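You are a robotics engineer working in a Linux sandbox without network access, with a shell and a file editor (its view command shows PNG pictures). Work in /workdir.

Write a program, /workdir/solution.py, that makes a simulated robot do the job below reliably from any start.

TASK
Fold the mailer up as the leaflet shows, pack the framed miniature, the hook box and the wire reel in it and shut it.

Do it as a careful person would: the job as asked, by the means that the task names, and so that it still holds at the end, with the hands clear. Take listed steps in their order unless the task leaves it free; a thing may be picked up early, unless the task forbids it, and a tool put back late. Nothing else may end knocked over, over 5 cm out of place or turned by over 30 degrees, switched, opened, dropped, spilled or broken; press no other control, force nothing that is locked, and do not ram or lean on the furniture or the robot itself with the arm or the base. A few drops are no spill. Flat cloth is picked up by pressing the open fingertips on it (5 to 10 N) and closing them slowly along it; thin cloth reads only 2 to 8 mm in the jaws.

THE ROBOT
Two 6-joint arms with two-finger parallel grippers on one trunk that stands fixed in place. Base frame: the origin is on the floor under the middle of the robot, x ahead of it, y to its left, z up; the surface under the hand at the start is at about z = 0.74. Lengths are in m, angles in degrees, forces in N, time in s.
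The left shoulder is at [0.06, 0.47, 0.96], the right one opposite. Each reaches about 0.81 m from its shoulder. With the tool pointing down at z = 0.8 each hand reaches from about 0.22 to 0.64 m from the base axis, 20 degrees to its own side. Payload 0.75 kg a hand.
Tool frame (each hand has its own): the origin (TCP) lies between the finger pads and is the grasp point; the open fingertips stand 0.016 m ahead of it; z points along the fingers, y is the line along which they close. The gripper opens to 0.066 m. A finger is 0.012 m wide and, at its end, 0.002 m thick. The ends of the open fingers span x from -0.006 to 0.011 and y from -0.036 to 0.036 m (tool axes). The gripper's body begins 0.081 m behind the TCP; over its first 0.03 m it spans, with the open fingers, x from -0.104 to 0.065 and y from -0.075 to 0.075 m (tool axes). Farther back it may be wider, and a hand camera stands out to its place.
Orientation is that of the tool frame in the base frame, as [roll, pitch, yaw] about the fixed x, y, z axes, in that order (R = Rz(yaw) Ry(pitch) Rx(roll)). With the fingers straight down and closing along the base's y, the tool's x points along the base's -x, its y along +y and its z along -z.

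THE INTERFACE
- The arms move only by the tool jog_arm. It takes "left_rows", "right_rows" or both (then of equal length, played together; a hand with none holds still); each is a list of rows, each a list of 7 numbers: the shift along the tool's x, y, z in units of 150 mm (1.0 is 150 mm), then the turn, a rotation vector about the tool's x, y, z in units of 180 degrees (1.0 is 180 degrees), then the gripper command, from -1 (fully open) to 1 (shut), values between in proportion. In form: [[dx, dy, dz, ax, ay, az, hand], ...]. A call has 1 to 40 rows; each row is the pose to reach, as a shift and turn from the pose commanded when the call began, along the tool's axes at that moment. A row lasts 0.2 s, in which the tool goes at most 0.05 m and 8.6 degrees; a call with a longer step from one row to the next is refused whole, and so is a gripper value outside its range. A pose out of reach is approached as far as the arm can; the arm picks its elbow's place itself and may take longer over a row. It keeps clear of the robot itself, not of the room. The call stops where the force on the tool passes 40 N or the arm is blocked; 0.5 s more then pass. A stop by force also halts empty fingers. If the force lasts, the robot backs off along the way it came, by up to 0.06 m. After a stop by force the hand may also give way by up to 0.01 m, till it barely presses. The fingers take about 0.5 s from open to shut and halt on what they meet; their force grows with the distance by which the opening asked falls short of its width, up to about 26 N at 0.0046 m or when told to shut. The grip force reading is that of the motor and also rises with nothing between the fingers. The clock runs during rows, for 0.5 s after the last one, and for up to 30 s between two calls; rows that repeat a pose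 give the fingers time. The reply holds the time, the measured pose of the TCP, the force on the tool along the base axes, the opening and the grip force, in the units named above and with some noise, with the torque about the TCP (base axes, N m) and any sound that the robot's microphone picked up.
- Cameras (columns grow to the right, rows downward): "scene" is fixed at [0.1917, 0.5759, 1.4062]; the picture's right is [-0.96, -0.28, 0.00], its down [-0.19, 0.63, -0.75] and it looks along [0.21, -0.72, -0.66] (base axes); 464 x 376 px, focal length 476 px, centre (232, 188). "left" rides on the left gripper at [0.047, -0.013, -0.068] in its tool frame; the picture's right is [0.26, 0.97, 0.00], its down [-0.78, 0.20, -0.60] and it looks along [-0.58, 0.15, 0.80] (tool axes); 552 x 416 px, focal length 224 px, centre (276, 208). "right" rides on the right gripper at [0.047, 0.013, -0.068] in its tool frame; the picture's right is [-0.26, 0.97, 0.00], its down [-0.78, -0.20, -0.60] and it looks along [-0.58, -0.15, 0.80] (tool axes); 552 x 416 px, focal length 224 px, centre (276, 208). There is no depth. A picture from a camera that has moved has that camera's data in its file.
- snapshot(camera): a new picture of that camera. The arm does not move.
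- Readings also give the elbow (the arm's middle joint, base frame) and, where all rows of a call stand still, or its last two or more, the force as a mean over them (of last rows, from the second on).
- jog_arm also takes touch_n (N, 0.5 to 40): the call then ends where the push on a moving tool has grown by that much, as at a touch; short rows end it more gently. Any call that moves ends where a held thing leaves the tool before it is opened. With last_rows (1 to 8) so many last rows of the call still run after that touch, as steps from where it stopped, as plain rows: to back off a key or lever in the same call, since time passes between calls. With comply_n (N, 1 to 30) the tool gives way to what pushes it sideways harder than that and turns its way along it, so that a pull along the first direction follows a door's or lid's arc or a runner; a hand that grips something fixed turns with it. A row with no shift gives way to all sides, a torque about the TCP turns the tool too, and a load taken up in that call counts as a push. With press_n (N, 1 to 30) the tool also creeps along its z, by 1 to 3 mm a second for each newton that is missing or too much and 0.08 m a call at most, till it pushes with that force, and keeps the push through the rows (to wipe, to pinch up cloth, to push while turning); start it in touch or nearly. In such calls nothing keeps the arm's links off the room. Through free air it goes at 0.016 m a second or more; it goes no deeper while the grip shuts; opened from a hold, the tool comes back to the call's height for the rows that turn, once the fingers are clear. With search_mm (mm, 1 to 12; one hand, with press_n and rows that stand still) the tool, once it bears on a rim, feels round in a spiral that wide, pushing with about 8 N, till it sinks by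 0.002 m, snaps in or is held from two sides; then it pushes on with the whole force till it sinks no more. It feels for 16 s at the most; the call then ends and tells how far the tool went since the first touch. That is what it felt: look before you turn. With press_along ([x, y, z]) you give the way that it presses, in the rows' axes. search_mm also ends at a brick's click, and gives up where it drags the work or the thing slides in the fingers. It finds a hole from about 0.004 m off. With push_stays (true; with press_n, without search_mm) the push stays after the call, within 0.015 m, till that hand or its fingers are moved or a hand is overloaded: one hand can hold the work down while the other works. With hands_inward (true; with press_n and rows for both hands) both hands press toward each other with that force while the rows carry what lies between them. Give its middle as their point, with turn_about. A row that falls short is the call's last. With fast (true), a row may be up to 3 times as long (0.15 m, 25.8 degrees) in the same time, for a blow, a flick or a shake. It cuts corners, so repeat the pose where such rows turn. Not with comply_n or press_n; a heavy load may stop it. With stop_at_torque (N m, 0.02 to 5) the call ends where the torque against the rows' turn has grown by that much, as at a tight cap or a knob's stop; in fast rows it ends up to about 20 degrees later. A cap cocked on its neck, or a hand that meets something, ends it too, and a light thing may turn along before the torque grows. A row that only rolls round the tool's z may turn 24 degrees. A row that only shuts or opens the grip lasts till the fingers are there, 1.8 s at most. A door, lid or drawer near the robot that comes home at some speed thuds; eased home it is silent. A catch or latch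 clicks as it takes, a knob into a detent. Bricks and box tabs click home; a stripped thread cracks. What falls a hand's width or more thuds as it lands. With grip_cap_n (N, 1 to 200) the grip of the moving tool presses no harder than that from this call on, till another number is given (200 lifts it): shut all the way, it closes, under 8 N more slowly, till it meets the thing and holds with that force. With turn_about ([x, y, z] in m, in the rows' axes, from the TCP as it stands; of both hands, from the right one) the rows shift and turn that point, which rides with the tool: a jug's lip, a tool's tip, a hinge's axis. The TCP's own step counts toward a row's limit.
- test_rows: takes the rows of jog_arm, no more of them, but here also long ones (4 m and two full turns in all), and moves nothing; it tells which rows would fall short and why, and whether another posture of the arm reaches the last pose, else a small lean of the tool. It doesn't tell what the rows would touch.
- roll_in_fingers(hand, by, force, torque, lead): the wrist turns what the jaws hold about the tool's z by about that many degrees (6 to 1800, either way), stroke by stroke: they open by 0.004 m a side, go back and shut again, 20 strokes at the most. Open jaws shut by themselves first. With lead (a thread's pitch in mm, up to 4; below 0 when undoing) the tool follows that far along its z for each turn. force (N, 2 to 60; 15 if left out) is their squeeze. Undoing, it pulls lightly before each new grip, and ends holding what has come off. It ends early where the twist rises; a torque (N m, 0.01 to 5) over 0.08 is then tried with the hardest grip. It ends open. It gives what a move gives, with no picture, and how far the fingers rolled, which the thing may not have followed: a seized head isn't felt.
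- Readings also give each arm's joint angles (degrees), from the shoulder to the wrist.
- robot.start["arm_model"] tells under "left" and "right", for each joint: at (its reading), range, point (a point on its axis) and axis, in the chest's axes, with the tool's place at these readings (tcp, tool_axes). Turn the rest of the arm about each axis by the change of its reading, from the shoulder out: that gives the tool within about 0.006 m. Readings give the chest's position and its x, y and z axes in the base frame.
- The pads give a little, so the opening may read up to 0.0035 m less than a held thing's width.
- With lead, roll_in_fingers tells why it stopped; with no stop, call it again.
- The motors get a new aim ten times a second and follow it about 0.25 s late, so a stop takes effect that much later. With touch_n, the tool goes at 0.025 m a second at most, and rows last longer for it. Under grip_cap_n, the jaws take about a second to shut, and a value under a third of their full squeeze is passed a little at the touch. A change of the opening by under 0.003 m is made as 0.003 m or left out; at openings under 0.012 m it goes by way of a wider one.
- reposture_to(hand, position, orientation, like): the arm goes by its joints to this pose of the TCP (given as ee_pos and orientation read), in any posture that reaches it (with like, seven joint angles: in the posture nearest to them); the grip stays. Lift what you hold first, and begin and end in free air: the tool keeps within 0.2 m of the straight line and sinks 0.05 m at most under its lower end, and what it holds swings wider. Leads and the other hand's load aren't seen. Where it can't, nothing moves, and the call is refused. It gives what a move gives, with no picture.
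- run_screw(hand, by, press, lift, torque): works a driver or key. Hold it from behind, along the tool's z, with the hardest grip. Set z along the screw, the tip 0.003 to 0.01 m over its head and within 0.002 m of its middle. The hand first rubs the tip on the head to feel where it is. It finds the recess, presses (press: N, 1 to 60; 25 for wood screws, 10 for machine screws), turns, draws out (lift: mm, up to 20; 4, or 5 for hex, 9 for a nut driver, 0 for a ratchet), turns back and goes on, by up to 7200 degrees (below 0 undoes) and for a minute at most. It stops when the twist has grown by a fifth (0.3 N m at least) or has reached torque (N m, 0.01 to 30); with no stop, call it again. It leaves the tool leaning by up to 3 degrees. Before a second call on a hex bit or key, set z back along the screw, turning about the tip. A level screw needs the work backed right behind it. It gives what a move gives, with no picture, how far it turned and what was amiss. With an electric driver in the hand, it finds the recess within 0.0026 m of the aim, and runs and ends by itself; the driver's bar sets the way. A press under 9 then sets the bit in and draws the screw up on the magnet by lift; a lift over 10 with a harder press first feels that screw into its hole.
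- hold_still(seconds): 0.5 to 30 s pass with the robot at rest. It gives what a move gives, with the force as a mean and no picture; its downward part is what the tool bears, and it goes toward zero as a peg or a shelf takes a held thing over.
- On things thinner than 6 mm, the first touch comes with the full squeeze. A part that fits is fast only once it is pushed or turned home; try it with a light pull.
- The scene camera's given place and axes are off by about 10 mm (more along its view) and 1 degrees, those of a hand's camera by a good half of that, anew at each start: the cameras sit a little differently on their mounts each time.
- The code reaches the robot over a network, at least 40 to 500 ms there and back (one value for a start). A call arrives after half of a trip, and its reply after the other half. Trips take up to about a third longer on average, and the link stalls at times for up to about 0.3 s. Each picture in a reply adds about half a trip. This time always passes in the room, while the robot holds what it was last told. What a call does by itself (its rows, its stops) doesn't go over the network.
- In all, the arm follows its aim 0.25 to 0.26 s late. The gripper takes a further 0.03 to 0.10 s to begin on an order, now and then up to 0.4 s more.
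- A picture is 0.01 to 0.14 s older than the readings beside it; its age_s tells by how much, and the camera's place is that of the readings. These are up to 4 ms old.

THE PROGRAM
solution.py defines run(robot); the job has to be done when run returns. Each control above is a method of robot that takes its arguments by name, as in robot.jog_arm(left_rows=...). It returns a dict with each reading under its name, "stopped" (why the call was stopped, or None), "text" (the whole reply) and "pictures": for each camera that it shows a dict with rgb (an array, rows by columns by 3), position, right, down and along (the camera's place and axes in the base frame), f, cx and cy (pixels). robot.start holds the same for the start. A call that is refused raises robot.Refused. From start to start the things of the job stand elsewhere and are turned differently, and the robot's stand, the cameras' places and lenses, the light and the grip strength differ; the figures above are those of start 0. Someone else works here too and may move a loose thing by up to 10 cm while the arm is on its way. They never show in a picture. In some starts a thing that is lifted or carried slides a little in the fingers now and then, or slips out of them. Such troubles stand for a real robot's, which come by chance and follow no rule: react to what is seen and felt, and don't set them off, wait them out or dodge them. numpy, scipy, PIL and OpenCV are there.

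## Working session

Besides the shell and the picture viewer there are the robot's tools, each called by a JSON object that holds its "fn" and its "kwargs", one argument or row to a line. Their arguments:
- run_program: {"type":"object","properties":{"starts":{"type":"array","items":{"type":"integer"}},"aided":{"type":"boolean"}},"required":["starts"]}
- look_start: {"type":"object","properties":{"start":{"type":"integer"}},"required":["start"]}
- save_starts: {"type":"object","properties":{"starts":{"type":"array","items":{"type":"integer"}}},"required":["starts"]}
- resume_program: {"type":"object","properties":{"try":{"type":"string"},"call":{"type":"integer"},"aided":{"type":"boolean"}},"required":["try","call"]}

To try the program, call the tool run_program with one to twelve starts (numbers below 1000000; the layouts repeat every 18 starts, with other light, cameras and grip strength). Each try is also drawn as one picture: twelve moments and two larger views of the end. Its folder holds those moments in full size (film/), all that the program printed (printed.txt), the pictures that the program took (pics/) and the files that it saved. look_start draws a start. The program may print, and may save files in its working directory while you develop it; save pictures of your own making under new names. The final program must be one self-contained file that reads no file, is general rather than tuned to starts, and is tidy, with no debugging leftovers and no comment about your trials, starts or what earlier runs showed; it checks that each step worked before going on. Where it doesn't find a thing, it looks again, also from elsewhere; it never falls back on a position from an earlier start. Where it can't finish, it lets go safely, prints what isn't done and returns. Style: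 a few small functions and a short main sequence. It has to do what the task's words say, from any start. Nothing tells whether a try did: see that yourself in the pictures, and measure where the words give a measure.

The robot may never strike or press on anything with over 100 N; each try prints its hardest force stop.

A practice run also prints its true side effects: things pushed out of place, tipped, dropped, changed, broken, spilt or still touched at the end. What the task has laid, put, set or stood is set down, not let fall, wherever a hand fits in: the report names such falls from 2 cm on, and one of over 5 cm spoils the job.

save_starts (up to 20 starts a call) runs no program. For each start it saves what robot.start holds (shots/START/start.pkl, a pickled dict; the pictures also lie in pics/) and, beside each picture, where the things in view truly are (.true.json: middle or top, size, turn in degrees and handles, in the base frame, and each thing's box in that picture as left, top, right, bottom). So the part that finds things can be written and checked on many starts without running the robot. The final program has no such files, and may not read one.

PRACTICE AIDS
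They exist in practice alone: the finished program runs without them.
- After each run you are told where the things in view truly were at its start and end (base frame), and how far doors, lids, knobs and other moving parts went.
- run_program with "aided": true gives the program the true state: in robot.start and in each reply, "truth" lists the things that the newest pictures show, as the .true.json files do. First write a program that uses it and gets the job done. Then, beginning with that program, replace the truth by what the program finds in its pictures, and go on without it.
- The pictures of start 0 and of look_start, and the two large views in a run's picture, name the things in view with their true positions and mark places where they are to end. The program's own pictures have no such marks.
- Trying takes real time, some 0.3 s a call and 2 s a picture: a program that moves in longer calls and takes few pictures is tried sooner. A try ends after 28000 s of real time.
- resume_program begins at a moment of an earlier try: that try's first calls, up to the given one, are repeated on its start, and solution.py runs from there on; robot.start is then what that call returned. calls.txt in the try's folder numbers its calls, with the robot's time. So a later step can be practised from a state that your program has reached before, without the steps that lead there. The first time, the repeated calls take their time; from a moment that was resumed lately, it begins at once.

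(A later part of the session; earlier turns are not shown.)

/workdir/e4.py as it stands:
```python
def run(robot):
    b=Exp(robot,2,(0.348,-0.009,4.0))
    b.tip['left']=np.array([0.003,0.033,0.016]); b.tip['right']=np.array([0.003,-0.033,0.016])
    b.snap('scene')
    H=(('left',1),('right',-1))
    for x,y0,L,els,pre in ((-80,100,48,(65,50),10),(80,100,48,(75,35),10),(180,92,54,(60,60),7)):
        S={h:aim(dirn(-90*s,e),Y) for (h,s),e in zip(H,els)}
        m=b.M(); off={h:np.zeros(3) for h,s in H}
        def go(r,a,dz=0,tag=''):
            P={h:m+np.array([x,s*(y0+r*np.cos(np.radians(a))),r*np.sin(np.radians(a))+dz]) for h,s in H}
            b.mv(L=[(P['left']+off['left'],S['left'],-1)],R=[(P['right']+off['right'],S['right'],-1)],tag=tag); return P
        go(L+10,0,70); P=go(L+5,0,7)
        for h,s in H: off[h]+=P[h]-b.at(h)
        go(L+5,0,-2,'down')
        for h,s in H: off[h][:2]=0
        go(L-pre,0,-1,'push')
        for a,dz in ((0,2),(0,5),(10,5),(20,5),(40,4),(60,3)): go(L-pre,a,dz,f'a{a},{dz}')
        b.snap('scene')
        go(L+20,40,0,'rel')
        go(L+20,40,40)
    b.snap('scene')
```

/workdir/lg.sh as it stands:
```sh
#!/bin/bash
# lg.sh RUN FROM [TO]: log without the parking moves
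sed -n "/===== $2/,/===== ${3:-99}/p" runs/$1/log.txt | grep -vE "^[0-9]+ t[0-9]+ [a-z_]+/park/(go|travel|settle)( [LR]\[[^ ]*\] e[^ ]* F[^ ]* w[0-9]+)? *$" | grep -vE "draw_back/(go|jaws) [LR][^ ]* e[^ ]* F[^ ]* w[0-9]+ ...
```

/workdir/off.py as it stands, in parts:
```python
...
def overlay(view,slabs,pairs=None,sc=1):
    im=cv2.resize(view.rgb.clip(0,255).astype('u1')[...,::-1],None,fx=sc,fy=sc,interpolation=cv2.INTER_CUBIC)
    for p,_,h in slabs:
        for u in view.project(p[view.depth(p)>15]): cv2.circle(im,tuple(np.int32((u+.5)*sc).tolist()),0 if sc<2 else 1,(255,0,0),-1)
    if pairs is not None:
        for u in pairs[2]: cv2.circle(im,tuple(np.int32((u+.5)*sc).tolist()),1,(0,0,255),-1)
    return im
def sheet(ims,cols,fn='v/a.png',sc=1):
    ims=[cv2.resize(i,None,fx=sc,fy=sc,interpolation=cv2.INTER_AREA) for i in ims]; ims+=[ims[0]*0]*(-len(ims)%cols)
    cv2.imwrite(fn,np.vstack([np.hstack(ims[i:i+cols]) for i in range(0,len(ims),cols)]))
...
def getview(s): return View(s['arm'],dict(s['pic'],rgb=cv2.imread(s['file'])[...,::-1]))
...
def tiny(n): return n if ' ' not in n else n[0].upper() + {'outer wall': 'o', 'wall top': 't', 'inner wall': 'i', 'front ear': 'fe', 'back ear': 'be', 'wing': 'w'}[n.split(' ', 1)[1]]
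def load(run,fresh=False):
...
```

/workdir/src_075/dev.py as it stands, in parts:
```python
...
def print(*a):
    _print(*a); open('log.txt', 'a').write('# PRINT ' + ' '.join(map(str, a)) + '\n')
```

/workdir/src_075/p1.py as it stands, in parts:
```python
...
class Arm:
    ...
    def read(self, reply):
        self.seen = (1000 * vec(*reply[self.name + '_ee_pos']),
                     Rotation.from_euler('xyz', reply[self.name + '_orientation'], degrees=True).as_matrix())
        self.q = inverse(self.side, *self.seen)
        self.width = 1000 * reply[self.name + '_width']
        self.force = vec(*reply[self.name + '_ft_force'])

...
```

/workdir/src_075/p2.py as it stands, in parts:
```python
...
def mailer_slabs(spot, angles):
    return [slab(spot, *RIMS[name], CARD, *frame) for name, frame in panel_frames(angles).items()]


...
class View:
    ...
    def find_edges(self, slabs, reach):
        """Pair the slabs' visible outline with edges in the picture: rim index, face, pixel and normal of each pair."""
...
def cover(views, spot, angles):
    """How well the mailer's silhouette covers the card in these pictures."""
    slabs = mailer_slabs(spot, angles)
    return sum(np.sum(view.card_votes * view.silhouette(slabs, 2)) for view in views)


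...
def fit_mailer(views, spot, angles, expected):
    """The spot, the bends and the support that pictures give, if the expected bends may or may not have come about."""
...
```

```bash
cd /workdir; W=230 ./lg.sh 075_start178 3 4 | grep -v snap | grep -v more_views | head -100; grep -c "roll_side_wall/press_wall_top/travel" runs/0{69,74,75}_*/log.txt | grep -v ":0"
```

```text
# ===== 3 start the front and back walls
# look err [ 0.7 -2.3 -0. ] 
176 press/go L[-1,48,10] e[-1,3,-5] F[-1,6,1] w0 
177 press/go L[0,44,4] e[0,-1,1] F[1,-3,20] w0 
# look err [ 0.4  0.4 -0.1] 
181 pinch/go R[87,-101,20] e[0,-1,-2] F[0,0,1] w37 
182 pinch/jaws R[85,-100,18] e[-2,0,-4] F[-3,-2,2] w10 
183 pinch/jaws R[85,-99,18] e[-2,1,-4] F[1,1,4] w2 
184 steer_back_wall/go R[46,-103,38] e[1,-3,-1] F[3,1,0] w2 Rbe=88 back=59 M[-8,2,-2,1,0]
185 bend_back_wall/wait L[-4,40,4] e[-3,-2,1] F[1,-3,21] w0 R[46,-103,39] e[0,-3,-1] F[3,1,1] w2 
186 steer_back_wall/go R[63,-105,33] e[-3,-5,-6] F[-4,-3,-5] w2 back=28
# look err [ 0.9  0.8 -0.5] 
197 pinch/go R[67,-101,35] e[0,-1,-1] F[1,0,2] w37 
198 pinch/jaws R[66,-101,34] e[0,-1,-2] F[0,0,2] w10 
199 pinch/jaws R[66,-100,34] e[-1,0,-2] F[2,0,3] w2 
200 slide_to/go R[94,-24,34] e[1,-2,-2] F[-2,-4,3] w2 Rbe=89 M[32,85,-4,2,0]
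# look err [ 0.7 -1.1 -0.1] 
# look err [-0.2  0.3 -0.2] 
211 pinch/go R[69,-101,35] e[1,-1,-1] F[2,1,3] w37 
212 pinch/jaws R[68,-102,34] e[0,-2,-2] F[-2,-2,2] w10 
213 pinch/jaws R[68,-101,34] e[0,-1,-2] F[1,0,4] w2 M[-5,2,1,2,0]
215 press/go L[-96,26,14] e[-1,1,-1] F[0,0,1] w0 
216 press/go L[-96,26,4] e[-1,1,1] F[1,-3,16] w0 
217 steer_back_wall/go R[-16,-108,129] e[8,-8,1] F[4,2,-2] w2 Lfe=3 front=14 back=39 M[-35,-5,-2,62,44]
218 start_front_wall/wait L[-104,25,8] e[-9,0,5] F[-4,3,28] w0 R[-17,-108,129] e[7,-8,1] F[5,1,-1] w2 front=13
219 steer_back_wall/go R[32,-104,90] e[-1,-4,-4] F[-5,-6,-1] w2 front=8 back=34 M[-18,-1,0,34,22]
220 draw_back/go L[-99,20,10] e[-4,-5,7] F[0,2,0] w0 front=3 M[-18,0,1,36,21]
224 steer_back_wall/go R[68,-100,35] e[0,0,-1] F[-6,-6,2] w2 back=28 M[-7,2,2,3,1]
226 draw_back/jaws R[68,-99,35] e[0,1,-1] F[-6,-4,1] w34 M[-7,2,2,1,0]
# look err [ 0.9  0.8 -0.3] 
233 pinch/go R[66,-102,33] e[-1,-2,-3] F[1,0,1] w37 
234 pinch/jaws R[66,-102,32] e[-2,-2,-4] F[-2,-2,1] w10 
235 pinch/jaws R[66,-102,32] e[-2,-2,-4] F[2,0,3] w2 M[-5,2,1,2,0]
237 press/go L[-96,25,12] e[-1,0,-3] F[2,-1,2] w0 
238 press/go L[-96,25,4] e[-1,0,1] F[1,0,18] w0 !left hand out of reach, approached as far as the arm can: row 9 (row 9: the arm would meet the robot's body; short by 0.005 m and 1.0 degrees) front=-0
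239 steer_back_wall/go R[-16,-110,128] e[8,-10,1] F[5,2,-2] w2 Rbe=87 front=15 back=36 M[-34,-6,-3,62,45]
240 start_front_wall/wait L[-102,24,8] e[-7,-1,5] F[-4,5,27] w0 R[-17,-110,129] e[7,-10,1] F[4,1,-1] w2 front=12
241 steer_back_wall/go R[32,-105,89] e[-1,-5,-5] F[-5,-6,0] w2 Rbe=89 front=7 back=32 M[-17,-3,0,34,23]
242 draw_back/go L[-98,19,8] e[-3,-6,6] F[-1,-1,-2] w0 front=2 back=35 M[-13,-1,0,38,21]
247 steer_back_wall/go R[68,-100,34] e[0,0,-2] F[-6,-4,1] w2 back=28 M[-5,3,2,6,3]
249 draw_back/jaws R[68,-99,34] e[0,1,-2] F[-7,-4,2] w34 M[-5,3,2,1,0]
# look err [ 0.1  0.6 -0.6] 
256 pinch/go R[68,-101,34] e[1,-1,-2] F[1,1,2] w37 
257 pinch/jaws R[67,-102,32] e[-1,-2,-4] F[-2,-1,2] w10 
258 pinch/jaws R[66,-103,32] e[-2,-3,-4] F[-3,-2,3] w2 M[-5,1,1,2,0]
260 press/go L[-96,28,12] e[-1,3,-3] F[-1,2,1] w0 
261 press/go L[-96,28,4] e[-1,3,1] F[0,4,17] w0 !left hand out of reach, approached as far as the arm can: row 8 (row 8: the arm would meet the robot's body; short by 0.007 m and 1.0 degrees) 
262 steer_back_wall/go R[55,-105,65] e[80,-5,-63] F[-4,-4,-1] w2 !stopped in row 9 (left hand): the force on the tool passed its limit at 40 N (the readings are from after the stop); the commanded pose is now the mea back=26 M[-7,
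263 recover/go L[-90,24,7] e[5,-1,4] F[1,-2,2] w0 !stopped in row 4 (left hand): the force on the tool passed its limit at 40 N (the readings are from after the stop); the commanded pose is now the mea M[-6,-4,0,17,10]
# PRINT the left arm was stopped: stopped in row 4 (left hand): the force on the tool passed its limit at 40 N (the readings are from after the stop); the commanded pose is now the measured one
264 let_go/draw_back/go REFUSED row 1 steps farther than a row can; nothing moved
# PRINT 3 TROUBLE the right arm refused a move: row 1 steps farther than a row can; nothing moved
265 draw_back/go L[-91,26,6] e[-1,2,0] F[-1,1,1] w0 M[-8,-4,0,17,10]
266 draw_back/go L[-97,45,71] e[-3,1,-3] F[2,-5,-3] w0 Rbe=88 M[-8,-4,0,17,8]
270 draw_back/go R[56,-107,63] e[-1,0,0] F[4,4,-2] w2 back=28
271 draw_back/jaws R[56,-107,62] e[-1,0,-1] F[4,3,-2] w34 M[-2,-4,0,26,27]
276 pinch/go R[65,-100,32] e[-2,0,-4] F[-1,-3,1] w37 
277 pinch/jaws R[64,-100,31] e[-4,0,-5] F[-2,-2,1] w10 Rbe=93 M[-3,-1,0,26,27]
278 pinch/jaws R[64,-100,30] e[-4,0,-6] F[2,-1,3] w2 Rbe=90 M[-7,1,2,26,26]
279 slide_to/go R[64,-97,31] e[-3,0,-5] F[2,2,-2] w2 M[-3,7,0,26,26]
# PRINT TIPPED
288 press/go L[-10,166,14] e[0,1,-1] F[-1,1,2] w0 back=26 M[-12,1,2,11,10]
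289 press/go L[-9,165,3] e[1,0,0] F[3,-5,18] w0 M[-13,1,2,2,0]
# look err [ 0.1 -0.4  0.4] 
# look err [ 0.2 -0.4  0.3] 
302 pinch/go R[68,-100,35] e[-1,0,-1] F[1,0,2] w37 
303 pinch/jaws R[67,-100,34] e[-2,0,-2] F[-2,-1,2] w10 
304 pinch/jaws R[66,-101,33] e[-3,-1,-3] F[-5,-4,2] w2 M[-6,2,1,2,0]
306 press/go L[-96,26,15] e[-1,1,0] F[1,0,2] w0 
307 press/go L[-96,26,15] e[-1,1,12] F[0,-1,2] w0 !left hand out of reach, approached as far as the arm can: row 1 (row 1: the arm would meet the robot's body; short by 0.004 m and 0.0 degrees) 
308 fall_short/settle 
# PRINT the left arm does not reach
# look err [-0.2 -0.5 -0.5] 
317 pinch/go R[68,-100,34] e[-1,0,-2] F[1,0,2] w37 
318 pinch/jaws R[67,-100,33] e[-2,0,-2] F[1,2,2] w10 
319 pinch/jaws R[66,-101,32] e[-3,-1,-3] F[-3,-2,2] w2 M[-6,2,1,2,0]
321 press/go L[-93,27,16] e[2,2,1] F[0,0,2] w0 !left hand out of reach, approached as far as the arm can: row 7 (row 7: the arm would meet the robot's body; short by 0.003 m and 0.0 degrees) 
322 fall_short/settle 
323 press/go L[-93,25,16] e[2,0,13] F[1,-1,1] w0 !left hand out of reach, approached as far as the arm can: row 1 (row 1: the arm would meet the robot's body; short by 0.01 m and 1.0 degrees) 
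324 fall_short/settle 
# PRINT the left arm does not reach
# look err [-0.3  0.1  0.4] 
333 pinch/go R[69,-100,34] e[-1,0,-1] F[2,0,1] w37 
334 pinch/jaws R[68,-100,32] e[-2,0,-3] F[-3,-3,2] w10 
335 pinch/jaws R[68,-100,32] e[-2,0,-3] F[0,1,4] w2 Rbe=88
336 press/travel L[-95,27,125] e[0,2,0] F[0,0,-3] w0 M[-5,3,1,2,0]
337 press/go L[-97,26,17] e[-2,1,2] F[1,0,1] w0 !left hand out of reach, approached as far as the arm can: row 7 (row 7: the arm would meet the robot's body; short by 0.003 m and 0.0 degrees) 
338 fall_short/settle 
339 press/go L[-97,25,14] e[-2,0,11] F[-1,4,2] w0 !left hand out of reach, approached as far as the arm can: row 1 (row 1: the arm would meet the robot's body; short by 0.004 m and 0.0 degrees) 
340 fall_short/settle 
# PRINT the left arm does not reach
# look err [-0.1  0.4  0.4] 
# PRINT 3 TROUBLE the front panel is not bent far enough
358 pinch/go R[69,-100,33] e[-2,0,-2] F[1,1,1] w37 
359 pinch/jaws R[68,-101,32] e[-3,-1,-3] F[-1,-1,1] w10 
360 pinch/jaws R[67,-101,31] e[-3,-1,-3] F[-5,-4,2] w2 M[-6,1,1,2,0]
361 slide_to/go R[77,-95,33] e[-2,2,-2] F[-7,-4,1] w2 M[11,12,-3,2,0]
# look err [0.6 0.1 0.1] 
# look err [0.  0.6 0.1] 
372 pinch/go R[69,-99,34] e[-1,1,-1] F[0,1,2] w37 
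runs/069_start159/log.txt:3
```

```bash
cd /workdir; grep -n -B14 -A3 "lost its hold" runs/075_start174/log.txt | grep -v snap | cut -c1-220 | tail -22; echo; grep -n -B12 -A8 "limit at 40" runs/075_start187/log.txt | grep -v snap | cut -c1-330 | head -30; cat v/e4.py; cat off.py
```

```text
557-578 t1111 let_go/park/go R[2,-129,197] e[-1,1,-2] F[3,2,-3] w34 
558-579 t1115 let_go/park/travel R[-53,-200,175] e[2,0,0] F[1,-1,-2] w66 back=89
560-582 t1120 look/more_views/travel R[1,-230,175] e[1,-1,0] F[-5,-1,-1] w66 H[29,-29,-92,17,4]
562-585 t1122 more_views/park/go R[2,-230,176] e[2,0,1] F[-3,-2,0] w66 
563-586 t1126 more_views/park/travel R[-55,-199,174] e[0,1,-1] F[4,2,-1] w66 F[3,41,179,15,4]
564-587 t1129 look/more_views/travel R[-16,-111,229] e[-1,-1,-1] F[-2,-5,-1] w66 
566-590 t1131 more_views/park/go R[-16,-109,229] e[-1,1,-1] F[-2,-2,-1] w66 
567-591 t1133 more_views/park/travel R[-55,-199,174] e[0,1,-1] F[4,3,0] w66 W[-21,-28,-80,14,4]
568-# look err [0.5 2.5 0.1] 
570-# look err [1.4 2.6 0.8] Rt 91/80 WRONG
571:# PRINT 9 TROUBLE the left hand has lost its hold
572-594 t1136 let_go/draw_back/go L[-18,94,35] e[-1,3,-6] F[-1,-1,-5] w8 M[10,-6,0,12,5] F[14,27,-180,23,5] H[42,-41,-90,23,5] W[-9,-42,-78,19,5]
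573-595 t1137 let_go/draw_back/jaws L[-16,92,40] e[1,1,-1] F[0,0,-3] w34 Lt=82 M[9,-7,1,1,0] F[14,27,-179,11,0] H[42,-41,-90,11,0] W[-9,-43,-78,11,0]
574-596 t1140 let_go/draw_back/go L[-47,93,101] e[-1,2,-4] F[0,-1,-3] w34 tuck=47

264-293 t549 let_go/park/travel L[-54,200,174] e[1,0,-1] F[4,-4,-1] w66 
266-# look err [ 0.6 -0.6 -0.2] 
267-296 t553 hold_base/press/travel R[2,-24,122] e[2,1,-2] F[-3,-5,0] w0 
268-297 t555 hold_base/press/go R[-4,-28,10] e[-4,-3,-5] F[-1,-1,2] w0 
269-298 t557 hold_base/press/go R[-1,-24,4] e[-1,1,1] F[2,3,21] w0 back=45 M[3,6,0,1,0]
271-# look err [ 1.1 -0.1  0.6] 
272-301 t561 start_side_flap/lift_flap/travel L[-3,209,103] e[-1,0,-2] F[-4,2,0] w66 
273-302 t562 start_side_flap/lift_flap/go L[-4,210,9] e[-2,1,-4] F[0,-1,2] w66 
274-303 t565 start_side_flap/lift_flap/go L[-3,209,5] e[-1,8,0] F[-10,16,18] w66 
275-304 t566 start_side_flap/lift_flap/go L[-3,209,5] e[-1,8,0] F[-1,2,22] w66 
276:305 t567 start_side_flap/lift_flap/go L[-5,200,6] e[-3,-1,1] F[-2,2,0] w66 !stopped in row 3 (right hand): the force on the tool passed its limit at 40 N (the readings are from after the stop); the commanded pose is now the me 
277-306 t569 go/recover/go R[-4,-28,4] e[-1,1,2] F[0,1,22] w0 
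278:# PRINT the left arm was stopped: stopped in row 3 (right hand): the force on the tool passed its limit at 40 N (the readings are from after the stop); the commanded pose is now the measured one
279-307 t570 let_go/draw_back/go L[-5,200,6] e[0,0,0] F[-2,1,1] w66 
280-308 t571 let_go/draw_back/jaws L[-5,200,6] e[0,0,0] F[-2,1,2] w66 
281-309 t573 let_go/draw_back/go L[-4,211,73] e[0,0,-2] F[0,-1,-3] w66 
282-310 t574 let_go/park/go L[-4,212,128] e[1,1,-2] F[-2,0,-2] w66 
283-311 t576 let_go/park/travel L[-55,201,173] e[0,1,-2] F[3,-2,-1] w66 
285-# look err [ 0.9 -0.1 -0.4] 
286-314 t579 start_side_flap/lift_flap/travel L[-2,209,104] e[0,0,-1] F[-4,3,0] w66 
exec(open('/workdir/off.py').read())
ims=[]
for a in sys.argv[2:]:
    r,n=a.split(':'); job,S=load(r if '_' in r else '058_start'+r); s=[s for s in S if s['n']==int(n)][0]; v=getview(s); job.spot=s['belief'][0]
    if sys.argv[1]=='look':
        spot,ang,sup=fit_mailer([v],s['belief'][0],s['belief'][1],s['expected']); sl=mailer_slabs(spot,ang); ims.append(label(overlay(v,sl,v.find_edges(sl,3),1),a)); print(a,s['expected'],sup)
        continue
    name=[n for n in THINGS if n[0]==sys.argv[1]][0]; sp=spot_thing(v,name); im=overlay(v,thing_slabs(name,sp) if sp is not None else [])
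    c=v.colours; m=np.zeros_like(im); m[c['table']]=(0,120,0); m[c['card']]=(0,90,160); m[c[name]]=(255,255,255)
    ims+=[label(im,a),m]
sheet(ims,4 if sys.argv[1]!='look' else 3,sc=.62 if sys.argv[1]!='look' else .85)
"""offline helpers"""
import glob,json,pickle,sys,time
for f in ('p1','p2','p3','p4'): exec(compile(open(f'/workdir/src/{f}.py').read(),f,'exec'))
np.set_printoptions(precision=1,suppress=True,linewidth=170)
class Still:
    Refused=KeyError
    def __init__(s,start): s.start=start
    def reposture_to(s,**k): raise KeyError
def shot(n):
    st=pickle.load(open(f'/workdir/shots/{n}/start.pkl','rb')); T={}
    for f in glob.glob(f'/workdir/shots/{n}/pics/*.true.json'):
        for t in json.load(open(f))['things']: T[t['name']]=t
    return Job(Still(st)),T
def tspot(t,add=0): return vec(t['centre'][0]*1000,t['centre'][1]*1000,t['yaw']+add)
def overlay(view,slabs,pairs=None,sc=1):
    im=cv2.resize(view.rgb.clip(0,255).astype('u1')[...,::-1],None,fx=sc,fy=sc,interpolation=cv2.INTER_CUBIC)
    for p,_,h in slabs:
        for u in view.project(p[view.depth(p)>15]): cv2.circle(im,tuple(np.int32((u+.5)*sc).tolist()),0 if sc<2 else 1,(255,0,0),-1)
    if pairs is not None:
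        for u in pairs[2]: cv2.circle(im,tuple(np.int32((u+.5)*sc).tolist()),1,(0,0,255),-1)
    return im
def sheet(ims,cols,fn='v/a.png',sc=1):
    ims=[cv2.resize(i,None,fx=sc,fy=sc,interpolation=cv2.INTER_AREA) for i in ims]; ims+=[ims[0]*0]*(-len(ims)%cols)
    cv2.imwrite(fn,np.vstack([np.hstack(ims[i:i+cols]) for i in range(0,len(ims),cols)]))
def label(im,t): cv2.putText(im,str(t),(4,22),0,0.7,(255,0,255),2); return im
def loadrun(d):
    d=glob.glob(f'/workdir/runs/{d}')[0]; job=Job(Still(pickle.load(open(d+'/start.pkl','rb')))); S=pickle.load(open(d+'/shots.pkl','rb'))
    F=sorted((f for f in glob.glob(d+'/pics/*.png') if '/000_' not in f),key=lambda f:int(f.split('/')[-1].split('_')[0]))
    for s,f in zip(S,F):
        assert s['cam'] in f; s['file']=f; s['arm']=job.left if s['cam']=='left' else job.right
    return job,S
def getview(s): return View(s['arm'],dict(s['pic'],rgb=cv2.imread(s['file'])[...,::-1]))
def offcal(job,S):
    """the survey, again, from a run's pictures"""
    S=[s for s in S if 'survey' in s['who'] or 'overview' in s['who']]; C=[s for s in S if 'overview' not in s['who']]
    job.spot=search_mailer([View(arm, job.robot.start['pictures'][arm.name]) for arm in job.arms],vec(*WORK_SPOT),{})
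    O=[s for s in S if 'overview' in s['who']]
    views=[getview(s) for s in O if s['arm'] is job.right][:4]+[getview(s) for s in O if s['arm'] is job.left][:4]; tips={}; fits=[]
    for arm in job.arms:
        own=[getview(s) for s in C if s['arm'] is arm][:14]; tips[arm]=find_fingertips(own)
        x,sup=calibrate(own,{arm:tips[arm]},align(arm,own[::2],job.spot),(20,12,8,5,3)); job.spot=x[:3]; fits.append(x); views+=own
    x=calibrate(views,tips,np.r_[(fits[0][:3]+fits[1][:3])/2,fits[0][3:],fits[1][3:]],(8,5,3,3))[0]; job.spot=x[:3]
    job.table=map_table(views,job.spot); job.room=room_map(without_things(job.table)); job.frames=S[0]['spots']['mailer'].copy(),job.spot.copy()
    for name in THINGS:
        spots=[spot for spot in (spot_thing(view,name) for view in views) if spot is not None]
        if spots: job.things[name]=min(spots,key=lambda spot:np.linalg.norm((spots-spot)[:,:2],axis=1).sum())
    return x,views
def believed(job, spot):
    (A, a), (B, b) = placed(job.frames[0]), placed(job.frames[1])
    return vec(*(B @ A.T @ (placed(spot)[1] - a) + b)[:2], spot[2] + job.frames[1][2] - job.frames[0][2])
def tiny(n): return n if ' ' not in n else n[0].upper() + {'outer wall': 'o', 'wall top': 't', 'inner wall': 'i', 'front ear': 'fe', 'back ear': 'be', 'wing': 'w'}[n.split(' ', 1)[1]]
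def load(run,fresh=False):
    job,S=loadrun(run); f=f'/workdir/v/cal_{run}.pkl'
    import os
    if fresh or not os.path.exists(f):
        x,_=offcal(job,S); pickle.dump((x,job.table,job.things,job.frames),open(f,'wb'))
    x,job.table,job.things,job.frames=pickle.load(open(f,'rb')); job.spot=x[:3]; job.room=room_map(without_things(job.table))
    for arm,own in zip(job.arms,x[3:].reshape(2,-1)): arm.calibrate(own)
    return job,S
```

```bash
cd /workdir; W=200 ./lg.sh 075_start178 3 4 | grep -v snap | grep -v more_views | tail -n +101 | head -24; echo; for d in runs/069_* runs/074_* runs/075_*; do echo "$d: $(grep -E 'start_front_wall/(steer_back_wall/go|wait)' $d/log.txt | head -2 | grep -oE 'L\[[^ ]* e[^ ]* F[^ ]*|front=[0-9]+|M\[[^ ]*' | tr '\n' ' ') n=$(grep -c 'start_front_wall/wait' $d/log.txt) $(sed -n '/===== 3/,/===== 4/p' $d/log.txt | grep state | grep -oE 'front=[0-9]+|spot.*]' | tr '\n' ' ')"; done
```

```text
373 pinch/jaws R[68,-99,32] e[-2,1,-3] F[-1,-2,1] w10 
374 pinch/jaws R[68,-99,32] e[-2,1,-3] F[4,3,5] w2 
376 press/go L[-97,26,14] e[-2,1,-1] F[0,0,2] w0 
377 press/go L[-97,26,4] e[-2,1,1] F[1,1,21] w0 
378 steer_back_wall/go R[50,-102,74] e[72,-2,-55] F[-5,-4,0] w2 !stopped in row 12 (left hand): the force on the tool passed its limit at 40 N (the readings are from after the stop); the commanded pos
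379 recover/go L[-100,25,5] e[-5,0,2] F[-5,3,26] w0 front=9 M[-11,1,1,24,17]
# PRINT the right arm was stopped: stopped in row 12 (left hand): the force on the tool passed its limit at 40 N (the readings are from after the stop); the commanded pose is now the measured one
380 draw_back/go R[50,-104,68] e[0,-1,-5] F[-1,-1,0] w2 M[-11,0,0,20,15]
381 draw_back/jaws R[49,-105,66] e[-2,-3,-7] F[-3,-2,0] w34 front=-0 back=22 M[-9,0,0,2,0]
# look err [0.8 0.2 0.1] back 27/22 
388 pinch/go R[70,-101,29] e[-1,-1,-6] F[1,0,1] w37 
389 pinch/jaws R[69,-101,27] e[-2,-1,-7] F[-2,-2,1] w10 
390 pinch/jaws R[69,-100,27] e[-2,0,-7] F[1,2,4] w2 
391 press/travel L[-91,25,123] e[4,0,-2] F[0,0,-3] w0 
392 press/go L[-95,29,10] e[0,4,-5] F[-1,2,3] w0 
393 press/go L[-94,27,4] e[1,2,1] F[1,1,23] w0 
394 steer_back_wall/go R[-16,-103,128] e[6,-3,-1] F[5,5,-3] w2 front=40 back=24 M[-34,1,-1,57,55]
395 start_front_wall/wait L[-98,26,6] e[-3,1,3] F[-3,3,28] w0 R[-17,-103,128] e[4,-3,-1] F[4,3,-3] w2 
396 steer_back_wall/go R[33,-102,88] e[-3,-2,-6] F[-5,-5,-2] w2 front=30 back=22 M[-16,1,0,30,31]
397 draw_back/go L[-94,23,6] e[1,-2,3] F[-2,2,0] w0 front=22 back=26 M[-15,1,0,33,27]
401 steer_back_wall/go R[71,-98,31] e[0,2,-4] F[-6,-5,1] w2 front=21 M[-4,4,1,7,5]
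403 draw_back/jaws R[71,-98,31] e[0,2,-4] F[-6,-5,1] w34 M[-4,4,1,2,0]
# look err [0.5 1.1 0.1] 
# look err [ 0.3 -0.3  0.1] 

runs/069_start111: front=59 M[-33,1,0,49,60] L[-97,27,2] e[-2,2,-1] F[1,-2,19]  n=1 front=30 spot [366.3 -15.6  -0.3] 
runs/069_start143: front=56 M[-31,-1,-1,51,60] L[-97,26,5] e[-2,1,2] F[-2,1,23]  n=1 front=30 spot [362.5 -23.5  -1.9] 
runs/069_start144: front=62 M[-24,-2,0,50,62] L[-97,26,3] e[-2,1,0] F[1,0,19]  n=1 front=31 spot [364.7 -20.9  -0.7] 
runs/069_start145: front=62 M[-30,-1,0,50,63] L[-97,28,3] e[-2,3,0] F[-1,3,23]  n=1 front=33 spot [368.6 -21.4  -1.9] 
runs/069_start149: front=62 M[-29,2,0,50,62] L[-95,27,4] e[0,2,1] F[0,-3,19]  n=1 front=32 spot [367.1 -19.3   1.5] 
runs/069_start150: front=59 M[-30,-1,0,50,61] L[-97,27,3] e[-2,2,0] F[1,-1,19]  n=1 front=31 spot [369.3 -19.8  -2. ] 
runs/069_start151: front=60 M[-30,0,0,49,61] L[-95,26,3] e[0,1,0] F[2,-3,19]  n=1 front=30 spot [366.6 -15.4  -0.3] 
runs/069_start153: front=61 M[-22,6,1,49,61] L[-97,26,3] e[-2,1,1] F[0,-1,21]  n=1 front=30 spot [367.3 -70.1  -2.6] 
runs/069_start154: front=61 M[-32,3,0,50,62] L[-97,27,4] e[-2,2,1] F[1,0,20]  n=1 front=30 spot [366.  -20.   -0.3] 
runs/069_start156: front=62 M[-26,0,0,50,62] L[-97,26,4] e[-2,1,1] F[-1,1,23]  n=1 front=32 spot [369.2  -8.   -3.1] 
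runs/069_start158: front=56 M[-28,1,1,52,60] L[-97,27,2] e[-2,2,-1] F[-1,0,20]  n=1 front=30 spot [369.  -16.3  -1.6] 
runs/069_start159: front=61 M[-22,1,-1,50,62] L[-98,27,4] e[-3,2,1] F[0,-1,21]  n=1 front=31 spot [370.3 -56.1  -1.8] 
runs/074_start160: front=58 M[-32,3,0,51,61] L[-97,28,5] e[-2,3,2] F[-2,4,25]  n=1 front=31 spot [365.9 -15.5  -1.1] 
runs/074_start161: front=60 M[-34,-1,0,52,62] L[-98,27,5] e[-3,2,2] F[-1,2,23]  n=1 front=32 spot [367.3 -18.4  -1.8] 
runs/074_start162: front=62 M[-24,-2,0,50,62] L[-99,27,4] e[-4,2,1] F[-2,4,22]  n=1 front=32 spot [367.  -19.2  -0.7] 
runs/074_start163: front=58 M[-31,0,0,51,61] L[-96,26,4] e[-1,1,1] F[1,-3,18]  n=1 front=31 spot [369.  -17.2  -0.8] 
runs/074_start164: front=58 M[-23,-6,-1,50,60] L[-98,25,3] e[-3,0,0] F[0,-2,19]  n=1 front=30 spot [364.4 -15.   -0.9] 
runs/074_start165: front=61 M[-32,1,1,50,62] L[-95,26,3] e[0,1,0] F[1,-2,18]  n=1 front=31 spot [366.7 -13.4  -0.3] 
runs/074_start167: front=62 M[-29,0,0,50,63] L[-96,28,4] e[-1,3,1] F[0,0,22]  n=1 front=32 spot [365.2 -22.6   1.2] 
runs/074_start170: front=62 M[-29,3,2,50,62] L[-95,28,4] e[0,3,1] F[-1,1,22]  n=1 front=32 spot [368.4 -18.3  -1.4] 
runs/074_start172: front=61 M[-32,4,0,49,61] L[-97,27,3] e[-2,2,0] F[0,-1,20]  n=1 front=30 spot [367.2 -16.   -1.2] 
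runs/074_start174: front=60 M[-26,1,0,49,61] L[-97,26,4] e[-2,1,1] F[0,2,22]  n=1 front=30 spot [373.6  -6.   -2.8] 
runs/074_start175: front=61 M[-35,2,0,50,62] L[-97,25,4] e[-2,0,1] F[2,-3,19]  n=1 front=31 spot [368.6 -16.6  -2.2] 
runs/074_start177: front=62 M[-24,1,-1,50,63] L[-97,26,4] e[-2,1,1] F[1,0,21]  n=1 front=31 spot [365.6 -58.   -0.7] 
runs/075_start162: front=63 M[-25,-4,0,50,64] L[-98,28,3] e[-3,3,0] F[-1,4,26]  n=1 front=33 spot [370.1 -18.2  -1. ] 
runs/075_start167: front=62 M[-29,-1,1,50,62] L[-95,27,4] e[0,2,1] F[0,0,20]  n=1 front=32 spot [365.2 -25.7   0.3] 
runs/075_start174: front=61 M[-28,0,0,49,61] L[-98,26,4] e[-3,1,1] F[-1,1,22]  n=1 front=31 spot [371.5  -8.8  -2.9] 
runs/075_start178: front=14 M[-35,-5,-2,62,44] L[-104,25,8] e[-9,0,5] F[-4,3,28] front=13  n=3 front=21 spot [356.1 -22.1  -0.3] 
runs/075_start179: front=59 M[-32,0,0,51,61] L[-98,26,5] e[-3,1,2] F[-1,2,22]  n=1 front=31 spot [367.5 -15.6  -1.2] 
runs/075_start184: front=62 M[-26,3,1,50,62] L[-95,28,2] e[0,3,-1] F[0,0,20]  n=1 front=32 spot [371.1 -16.   -1.8] 
runs/075_start186: front=60 M[-31,0,1,49,61] L[-97,26,3] e[-2,1,0] F[2,-2,18]  n=1 front=30 spot [364.6 -19.8   0.5] 
runs/075_start187: front=61 M[-29,-3,0,50,62] L[-98,26,3] e[-3,1,0] F[-1,3,22]  n=1 front=31 spot [368.2 -18.7  -1.9] 
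runs/075_start189: front=61 M[-24,4,0,49,62] L[-98,26,4] e[-3,1,1] F[1,0,22]  n=1 front=31 spot [365.3 -50.3   1.8] 
runs/075_start191: front=61 M[-31,-5,0,50,62] L[-97,27,4] e[-2,2,1] F[1,0,21]  n=1 front=31 spot [368.9 -17.5  -1.8] 
runs/075_start193: front=61 M[-35,0,0,49,61] L[-96,26,4] e[-1,1,1] F[2,-2,21]  n=1 front=31 spot [365.5 -14.8  -0.6] 
runs/075_start194: front=56 M[-28,3,0,51,59] L[-98,26,4] e[-3,1,1] F[0,1,22]  n=1 front=30 spot [363.3 -15.5  -1.1] 
```

```bash
cd /workdir; sed -n '/===== 9/,/lost its hold/p' runs/075_start174/log.txt | grep -vE "snap|more_views|park" | cut -c1-200; grep -hE "look err.*[RL]w (7[0-9]|8[0-9]|9[0-9])/([0-6][0-9])" runs/06[6-9]_*/log.txt runs/07*/log.txt | cut -c1-100 | head; grep -lE "look err.*[RL]w (6[0-9]|7[0-9]|8[0-9]|9[0-9])/([0-5][0-9])" runs/06[6-9]_*/log.txt runs/07*/log.txt; grep -hoE "lid [0-9]+/[0-9]+" runs/06[6-9]_*/log.txt runs/07*/log.txt | sort | uniq -c | sort -k3,3 | awk '{printf "%s×%s ", $1,$3}'
```

```text
# ===== 9 fold the lid wings and the tuck flap
# look err [ 1.4 -0.9 -0.2] Rt 90/80 
561 t1078 hold_side_wall/pinch/travel L[-49,102,102] e[-1,2,-2] F[-2,5,1] w44 
562 t1081 hold_side_wall/pinch/go L[-20,99,39] e[-1,-1,-2] F[-1,4,2] w44 
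563 t1082 hold_side_wall/pinch/jaws L[-20,99,39] e[-1,-1,-2] F[-1,3,2] w17 
564 t1083 hold_side_wall/pinch/jaws L[-19,99,38] e[-1,-1,-3] F[-3,5,1] w8 M[2,-1,1,1,0] F[6,32,-179,11,0]
565 t1084 hold_side_wall/pinch/go L[-19,99,38] e[0,-1,-3] F[1,-3,9] w8 
# look err [1.1 0.2 0. ] Rt 90/80 
568 t1090 turn_flap/pinch/travel R[52,-130,228] e[-2,0,-1] F[-4,-1,0] w37 
569 t1093 turn_flap/pinch/go R[53,-64,201] e[-1,1,-2] F[-5,-2,2] w37 
570 t1094 turn_flap/pinch/jaws R[54,-64,201] e[0,1,-2] F[-3,-2,2] w10 
571 t1094 turn_flap/pinch/jaws R[54,-64,201] e[0,1,-1] F[-3,-2,1] w2 
572 t1099 crease_tuck/turn_flap/go R[34,-67,195] e[12,-3,31] F[0,-3,23] w12 Lt=82 back=83 Li=98 lid=-16 tuck=87 M[-5,-1,-3,11,10] F[0,32,178,21,10] H[25,-37,-93,26,10] W[-25,-36,-81,17,10]
573 t1104 crease_tuck/turn_flap/wait L[-30,101,28] e[-11,0,-13] F[0,-3,4] w9 R[34,-67,194] e[12,-2,30] F[1,-1,24] w12 Lt=84 Li=96
574 t1106 crease_tuck/turn_flap/go R[26,-63,192] e[1,1,6] F[-2,0,0] w2 back=87 lid=-8 tuck=68 M[-6,3,-2,6,4] F[0,36,178,15,4] H[25,-33,-93,18,4] W[-26,-33,-81,14,4]
575 t1107 let_go/draw_back/go R[26,-63,192] e[1,2,6] F[-2,0,0] w2 
576 t1108 let_go/draw_back/jaws R[26,-64,191] e[1,0,5] F[-1,0,0] w34 lid=-4 tuck=50 M[-3,6,-2,5,4] F[3,39,179,15,4] H[29,-31,-92,17,4] W[-22,-30,-80,14,4]
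577 t1110 let_go/draw_back/go R[2,-129,196] e[-1,0,-3] F[3,2,-3] w34 
# look err [0.5 2.5 0.1] 
# look err [1.4 2.6 0.8] Rt 91/80 WRONG
# PRINT 9 TROUBLE the left hand has lost its hold
# look err [-0.1  0.8  0. ] Rw 88/100 
# look err [ 0.7  1.1 -0.4] Rw 88/100 
# look err [-0.1  1.5 -0. ] Rw 88/100 
# look err [0.4 1.5 0.3] Rw 88/100 
# look err [ 0.4  1.5 -0.1] Rw 88/100 
# look err [0.4 1.2 0.5] Rw 88/100 Lw 87/99 
# look err [-0.3  1.2  0.3] Rw 88/100 Lw 87/99 
# look err [1.  1.2 0.5] Lw 87/99 tuck 69/56 Rw 88/100 
# look err [0.7 0.3 0.3] Lw 87/99 tuck 69/56 Rw 88/100 
# look err [0.6 0.6 0.4] Lw 87/99 tuck 68/56 Rw 88/100 
runs/066_start123/log.txt
runs/075_start178/log.txt
1×101/21 1×103/14 4×83/91 25×84/91 2×84/92 11×85/91 2×85/92 1×86/91 
```

```bash
cd /workdir; W=200 ./lg.sh 075_start194 8 9 | grep -vE "snap|more_views|withdraw" | head -48; grep -n -B3 -A1 "Rw 80/43" runs/075_start178/log.txt | head -8 | cut -c1-150; grep -nE "snap" runs/075_start178/log.txt | awk -F'[: ]' '$2>872 && $2<888' | cut -c1-80; grep -E "look err.*[RL]w (6[0-9]|7[0-9]|8[0-9]|9[0-9])/([0-5][0-9])" runs/066_start123/log.txt | head -3
```

```text
# ===== 8 pack the things
# look err [ 1.9 -1.   0.1] 
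505 hover/go L[280,301,82] e[-1,0,-4] F[-6,2,1] w66 
508 hover/go L[280,301,82] e[0,0,-4] F[-6,0,1] w66 
509 drag_thing/go L[326,289,24] e[-1,0,-4] F[-7,2,1] w15 
510 drag_thing/go L[327,289,13] e[1,1,-3] F[4,-2,9] w15 
511 drag_thing/go L[255,308,84] e[1,0,-2] F[0,0,-2] w66 F[250,316,79,8,0]
# look err [ 1.4 -0.8  0. ] 
518 hover/go L[239,312,97] e[-1,-1,-3] F[-8,1,0] w66 
521 hover/go L[239,312,97] e[-1,0,-3] F[-8,2,0] w66 
522 drag_thing/go L[256,309,24] e[0,0,-4] F[-9,2,1] w15 
523 drag_thing/go L[253,310,11] e[-3,1,-5] F[-5,0,8] w15 
524 drag_thing/go L[182,310,85] e[1,1,-1] F[1,-1,-3] w66 F[179,319,79,8,0]
# look err [ 1.3 -1.1  0. ] 
531 hover/go L[180,310,86] e[-1,0,-2] F[-7,2,0] w66 
534 hover/go L[130,321,98] e[0,1,-2] F[6,-3,-2] w66 
537 hover/go L[181,310,85] e[-1,1,-3] F[-7,3,0] w66 
538 carry/go L[181,313,26] e[-1,1,-4] F[-1,-2,1] w66 
539 carry/go L[179,314,3] e[-4,2,-5] F[-4,2,2] w66 
540 carry/jaws L[180,314,2] e[-3,2,-6] F[-2,1,1] w61 F[176,319,79,8,0]
541 carry/jaws L[180,314,2] e[-2,2,-6] F[-1,0,3] w57 
542 carry/go L[183,312,43] e[0,0,-1] F[3,-2,-4] w57 F[178,317,80,48,1]
543 carry/go L[-14,236,42] e[-1,1,-2] F[-2,2,1] w57 F[-20,241,1,40,1]
544 carry/go L[-15,43,89] e[-2,9,-3] F[-1,1,-1] w0 !stopped in row 13 (left hand): the held thing left the tool; the commanded pose is now the measured one F[-11,66,5,11,0]
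545 carry/go L[-13,35,89] e[0,1,-3] F[-3,6,0] w0 
# PRINT the framed miniature is not in the fingers
# look err [ 1. -2.  0.] Lbe 84/90 
# in box ['framed miniature', 'hook box']
# look err [ 1.  -0.  -0.1] Lbe 84/90 
603 hover/go R[46,-434,88] e[0,1,0] F[-4,0,1] w66 
606 hover/go R[47,-434,87] e[1,1,-1] F[-4,0,0] w66 
607 carry/go R[44,-434,29] e[-2,0,-1] F[-1,0,1] w66 
608 carry/go R[47,-434,9] e[0,0,1] F[-3,-1,2] w66 
609 carry/jaws R[48,-433,8] e[2,1,0] F[0,-1,1] w58 
610 carry/jaws R[47,-433,8] e[1,1,0] F[0,-1,3] w54 
611 carry/go R[46,-433,43] e[0,1,-1] F[2,0,-3] w54 H[51,-428,113,43,0]
612 carry/go R[15,-237,44] e[0,-2,0] F[-2,-3,2] w54 H[21,-233,-89,43,2]
613 carry/go R[15,-36,92] e[0,-1,0] F[-2,-5,1] w54 H[17,-32,-89,91,2]
614 carry/go R[27,-35,25] e[0,0,-1] F[-1,-3,2] w54 H[29,-31,-89,24,2]
615 carry/go R[31,-34,13] e[0,1,2] F[-4,-6,5] w54 H[33,-29,-89,12,2]
616 carry/jaws R[31,-34,11] e[0,1,0] F[-3,-4,2] w61 H[33,-29,-89,11,0]
617 carry/go R[15,-36,92] e[0,-1,0] F[3,5,-2] w61 
618 carry/go R[14,-200,91] e[-1,0,-1] F[2,4,-2] w61 
# look err [ 1.1  0.5 -0.8] 
625 hover/go R[205,-372,87] e[0,1,-1] F[-7,-1,0] w66 
628 hover/go R[205,-372,87] e[0,1,-1] F[-6,-1,0] w66 
629 carry/go R[203,-375,29] e[0,0,-1] F[1,0,2] w66 
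630 carry/go R[203,-375,7] e[-1,-1,-1] F[1,1,2] w66 
856-884 t1954 look/more_views/snap 
857-885 t1956 more_views/park/go R[-13,-110,232] e[2,0,2] F[-3,-4,0] w66 
858-886 t1958 more_views/park/travel R[-55,-200,175] e[0,0,0] F[3,3,-1] w66 
859:# look err [ 0.7  1.4 -0.1] Rw 80/43 
860-887 t1961 let_go/draw_back/go L[-17,98,42] e[2,-1,1] F[0,0,-4] w9 W[-17,-35,-132,12,1]
--
863-890 t1966 let_go/park/go L[-46,100,131] e[1,1,1] F[0,1,-2] w34 
864-891 t1969 let_go/park/travel L[-55,200,176] e[0,0,1] F[3,-3,0] w66 
850:876 t1938 look/more_views/snap 
852:879 t1944 look/more_views/snap 
856:884 t1954 look/more_views/snap 
# look err [-0.1  0.8  0. ] Rw 88/100 
# look err [ 0.7  1.1 -0.4] Rw 88/100 
# look err [-0.1  1.5 -0. ] Rw 88/100 
```

```bash
cd /workdir; export OMP_NUM_THREADS=1; cat > v/w1.py <<'EOF'
exec(open('/workdir/off.py').read())
job,S=load('075_start178'); ss=[s for s in S if s['n'] in (876,879,884)]; vs=[getview(s) for s in ss]; s=ss[0]; job.spot=s['belief'][0]
print(s['expected'], {tiny(k):round(v) for k,v in s['belief'][1].items()})
spot,ang,sup=fit_mailer(vs,s['belief'][0],s['belief'][1],s['expected']); print(spot,ang['right wing'],ang['lid'],sup)
for a in range(20,115,6): print(a,[int(cover([v],spot,ang|{'right wing':a})) for v in vs])
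ims=[]
for A in ang, ang|{'right wing':43}:
    for v in vs: sl=mailer_slabs(spot,A); ims.append(overlay(v,sl,v.find_edges(sl,3),1))
for v in vs:
    m=cv2.resize(v.card_votes,None,fx=2,fy=2,interpolation=0); ims.append(np.uint8(np.dstack([m*100+128]*3)))
sheet(ims,3,sc=.85)
EOF
time python3 v/w1.py
```

```text
{'right wing': 44, 'lid': 2} {'base': 0, 'front': 89, 'back': 88, 'lid': 5, 'tuck': 69, 'Lo': 93, 'Lt': 80, 'Li': 99, 'Lfe': 91, 'Lbe': 92, 'Lw': 0, 'Ro': 91, 'Rt': 92, 'Ri': 95, 'Rfe': 92, 'Rbe': 90, 'Rw': 0}
[369.6 -26.2   1.3] 79.5402909856418 6.196538312764414 560
20 [2949, 1563, 2766]
26 [3005, 1564, 2794]
32 [3064, 1565, 2831]
38 [3128, 1565, 2874]
44 [3158, 1565, 2921]
50 [3157, 1565, 2914]
56 [3156, 1565, 2910]
62 [3156, 1565, 2914]
68 [3157, 1565, 2918]
74 [3156, 1565, 2954]
80 [3157, 1565, 2982]
86 [3157, 1565, 2969]
92 [3157, 1565, 2967]
98 [3157, 1565, 2965]
104 [3157, 1565, 2965]
110 [3157, 1564, 2968]
real	0m17.610s
user	0m17.411s
sys	0m0.160s
```

View /workdir/v/a.png

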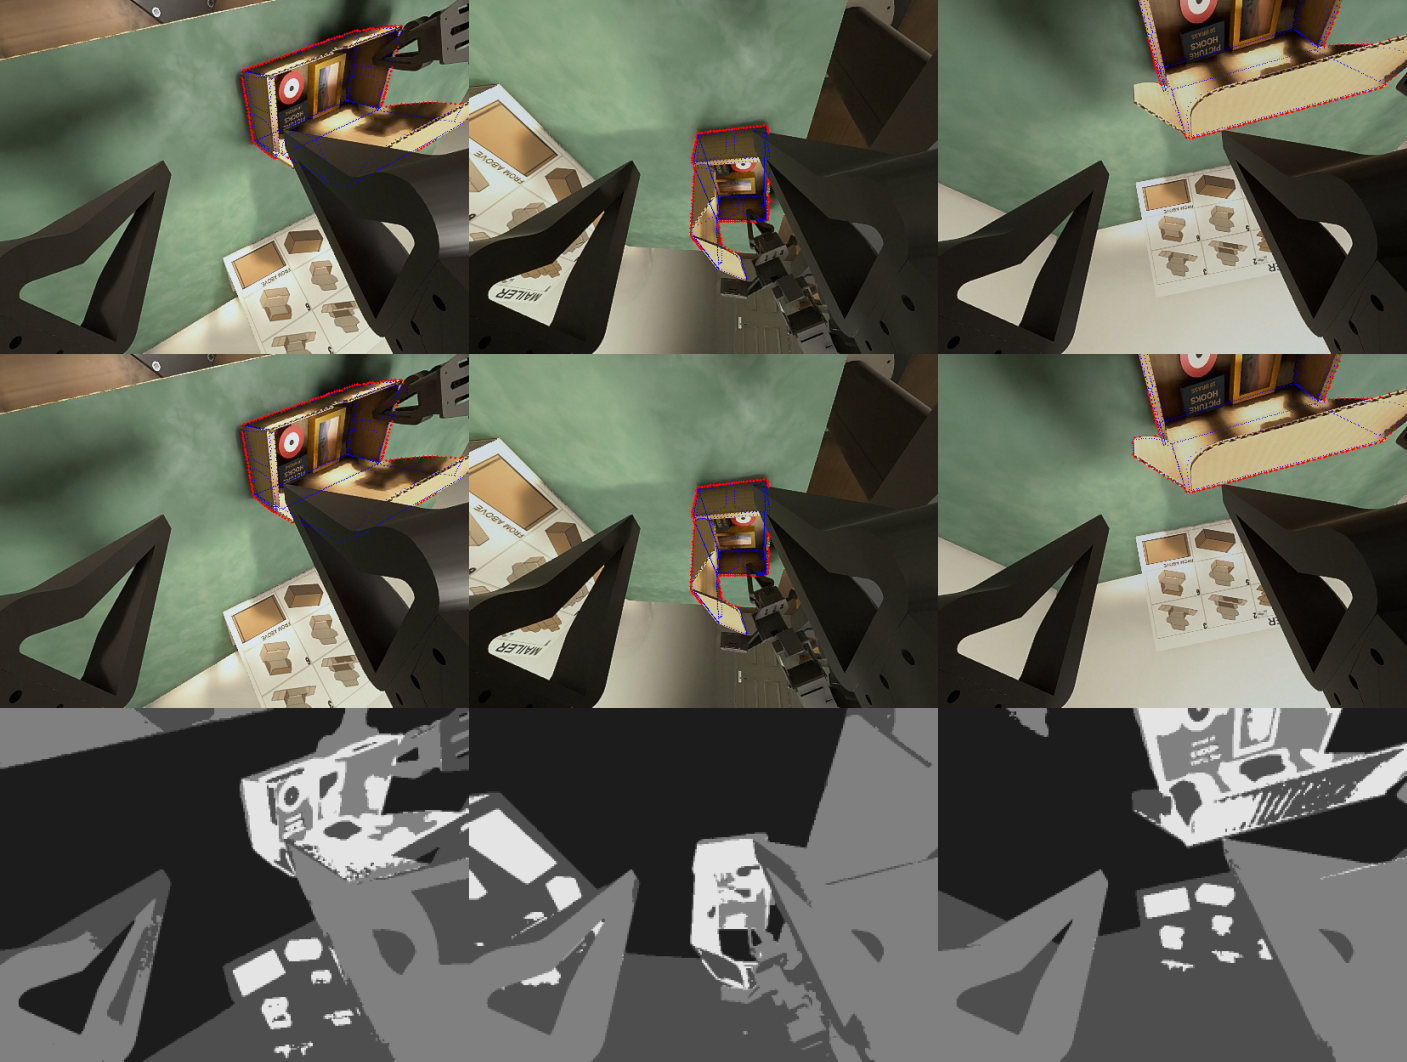

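```bash
cd /workdir; export OMP_NUM_THREADS=1; cat > v/w2.py <<'EOF'
exec(open('/workdir/off.py').read())
job,S=load('075_start178'); s=[s for s in S if s['n']==884][0]; raw=cv2.imread(s['file'])[...,::-1]; v=getview(s)
for name,(x,y) in dict(wing=(245,112),wing2=(265,115),tuck=(400,115),tuck2=(330,130),lid=(500,65),leaf=(300,300),plat=(350,350),felt=(150,150)).items():
    r=raw[y-2:y+3,x-2:x+3].reshape(-1,3).mean(0); b=v.rgb[y-2:y+3,x-2:x+3].reshape(-1,3).mean(0); t=b.sum()+10
    print(name,r,b,'B/G %.2f'%(b[2]/b[1]),'ruddy %.3f yellow %.3f'%((b[0]-b[1])/t,(b[1]-b[2])/t))
print(np.percentile(raw[...,0],[90,99,99.9]))
EOF
python3 v/w2.py
```

```text
wing [209.8 196.2 142. ] [201.6 194.3 150.3] B/G 0.77 ruddy 0.013 yellow 0.079
wing2 [210.4 193.6 138. ] [202.2 191.7 146.1] B/G 0.76 ruddy 0.019 yellow 0.083
tuck [209.5 185.7 130.6] [201.3 183.9 138.3] B/G 0.75 ruddy 0.033 yellow 0.085
tuck2 [210.6 185.  129.1] [202.4 183.1 136.6] B/G 0.75 ruddy 0.036 yellow 0.087
lid [209.  191.6 138.6] [200.9 189.7 146.7] B/G 0.77 ruddy 0.020 yellow 0.079
leaf [183.4 166.2 136.1] [176.2 164.5 144.1] B/G 0.88 ruddy 0.024 yellow 0.041
plat [206.4 197.8 171.9] [198.4 195.8 182. ] B/G 0.93 ruddy 0.004 yellow 0.024
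felt [127.6 146.2 111. ] [122.6 144.8 117.5] B/G 0.81 ruddy -0.056 yellow 0.069
[209. 215. 228.]
```

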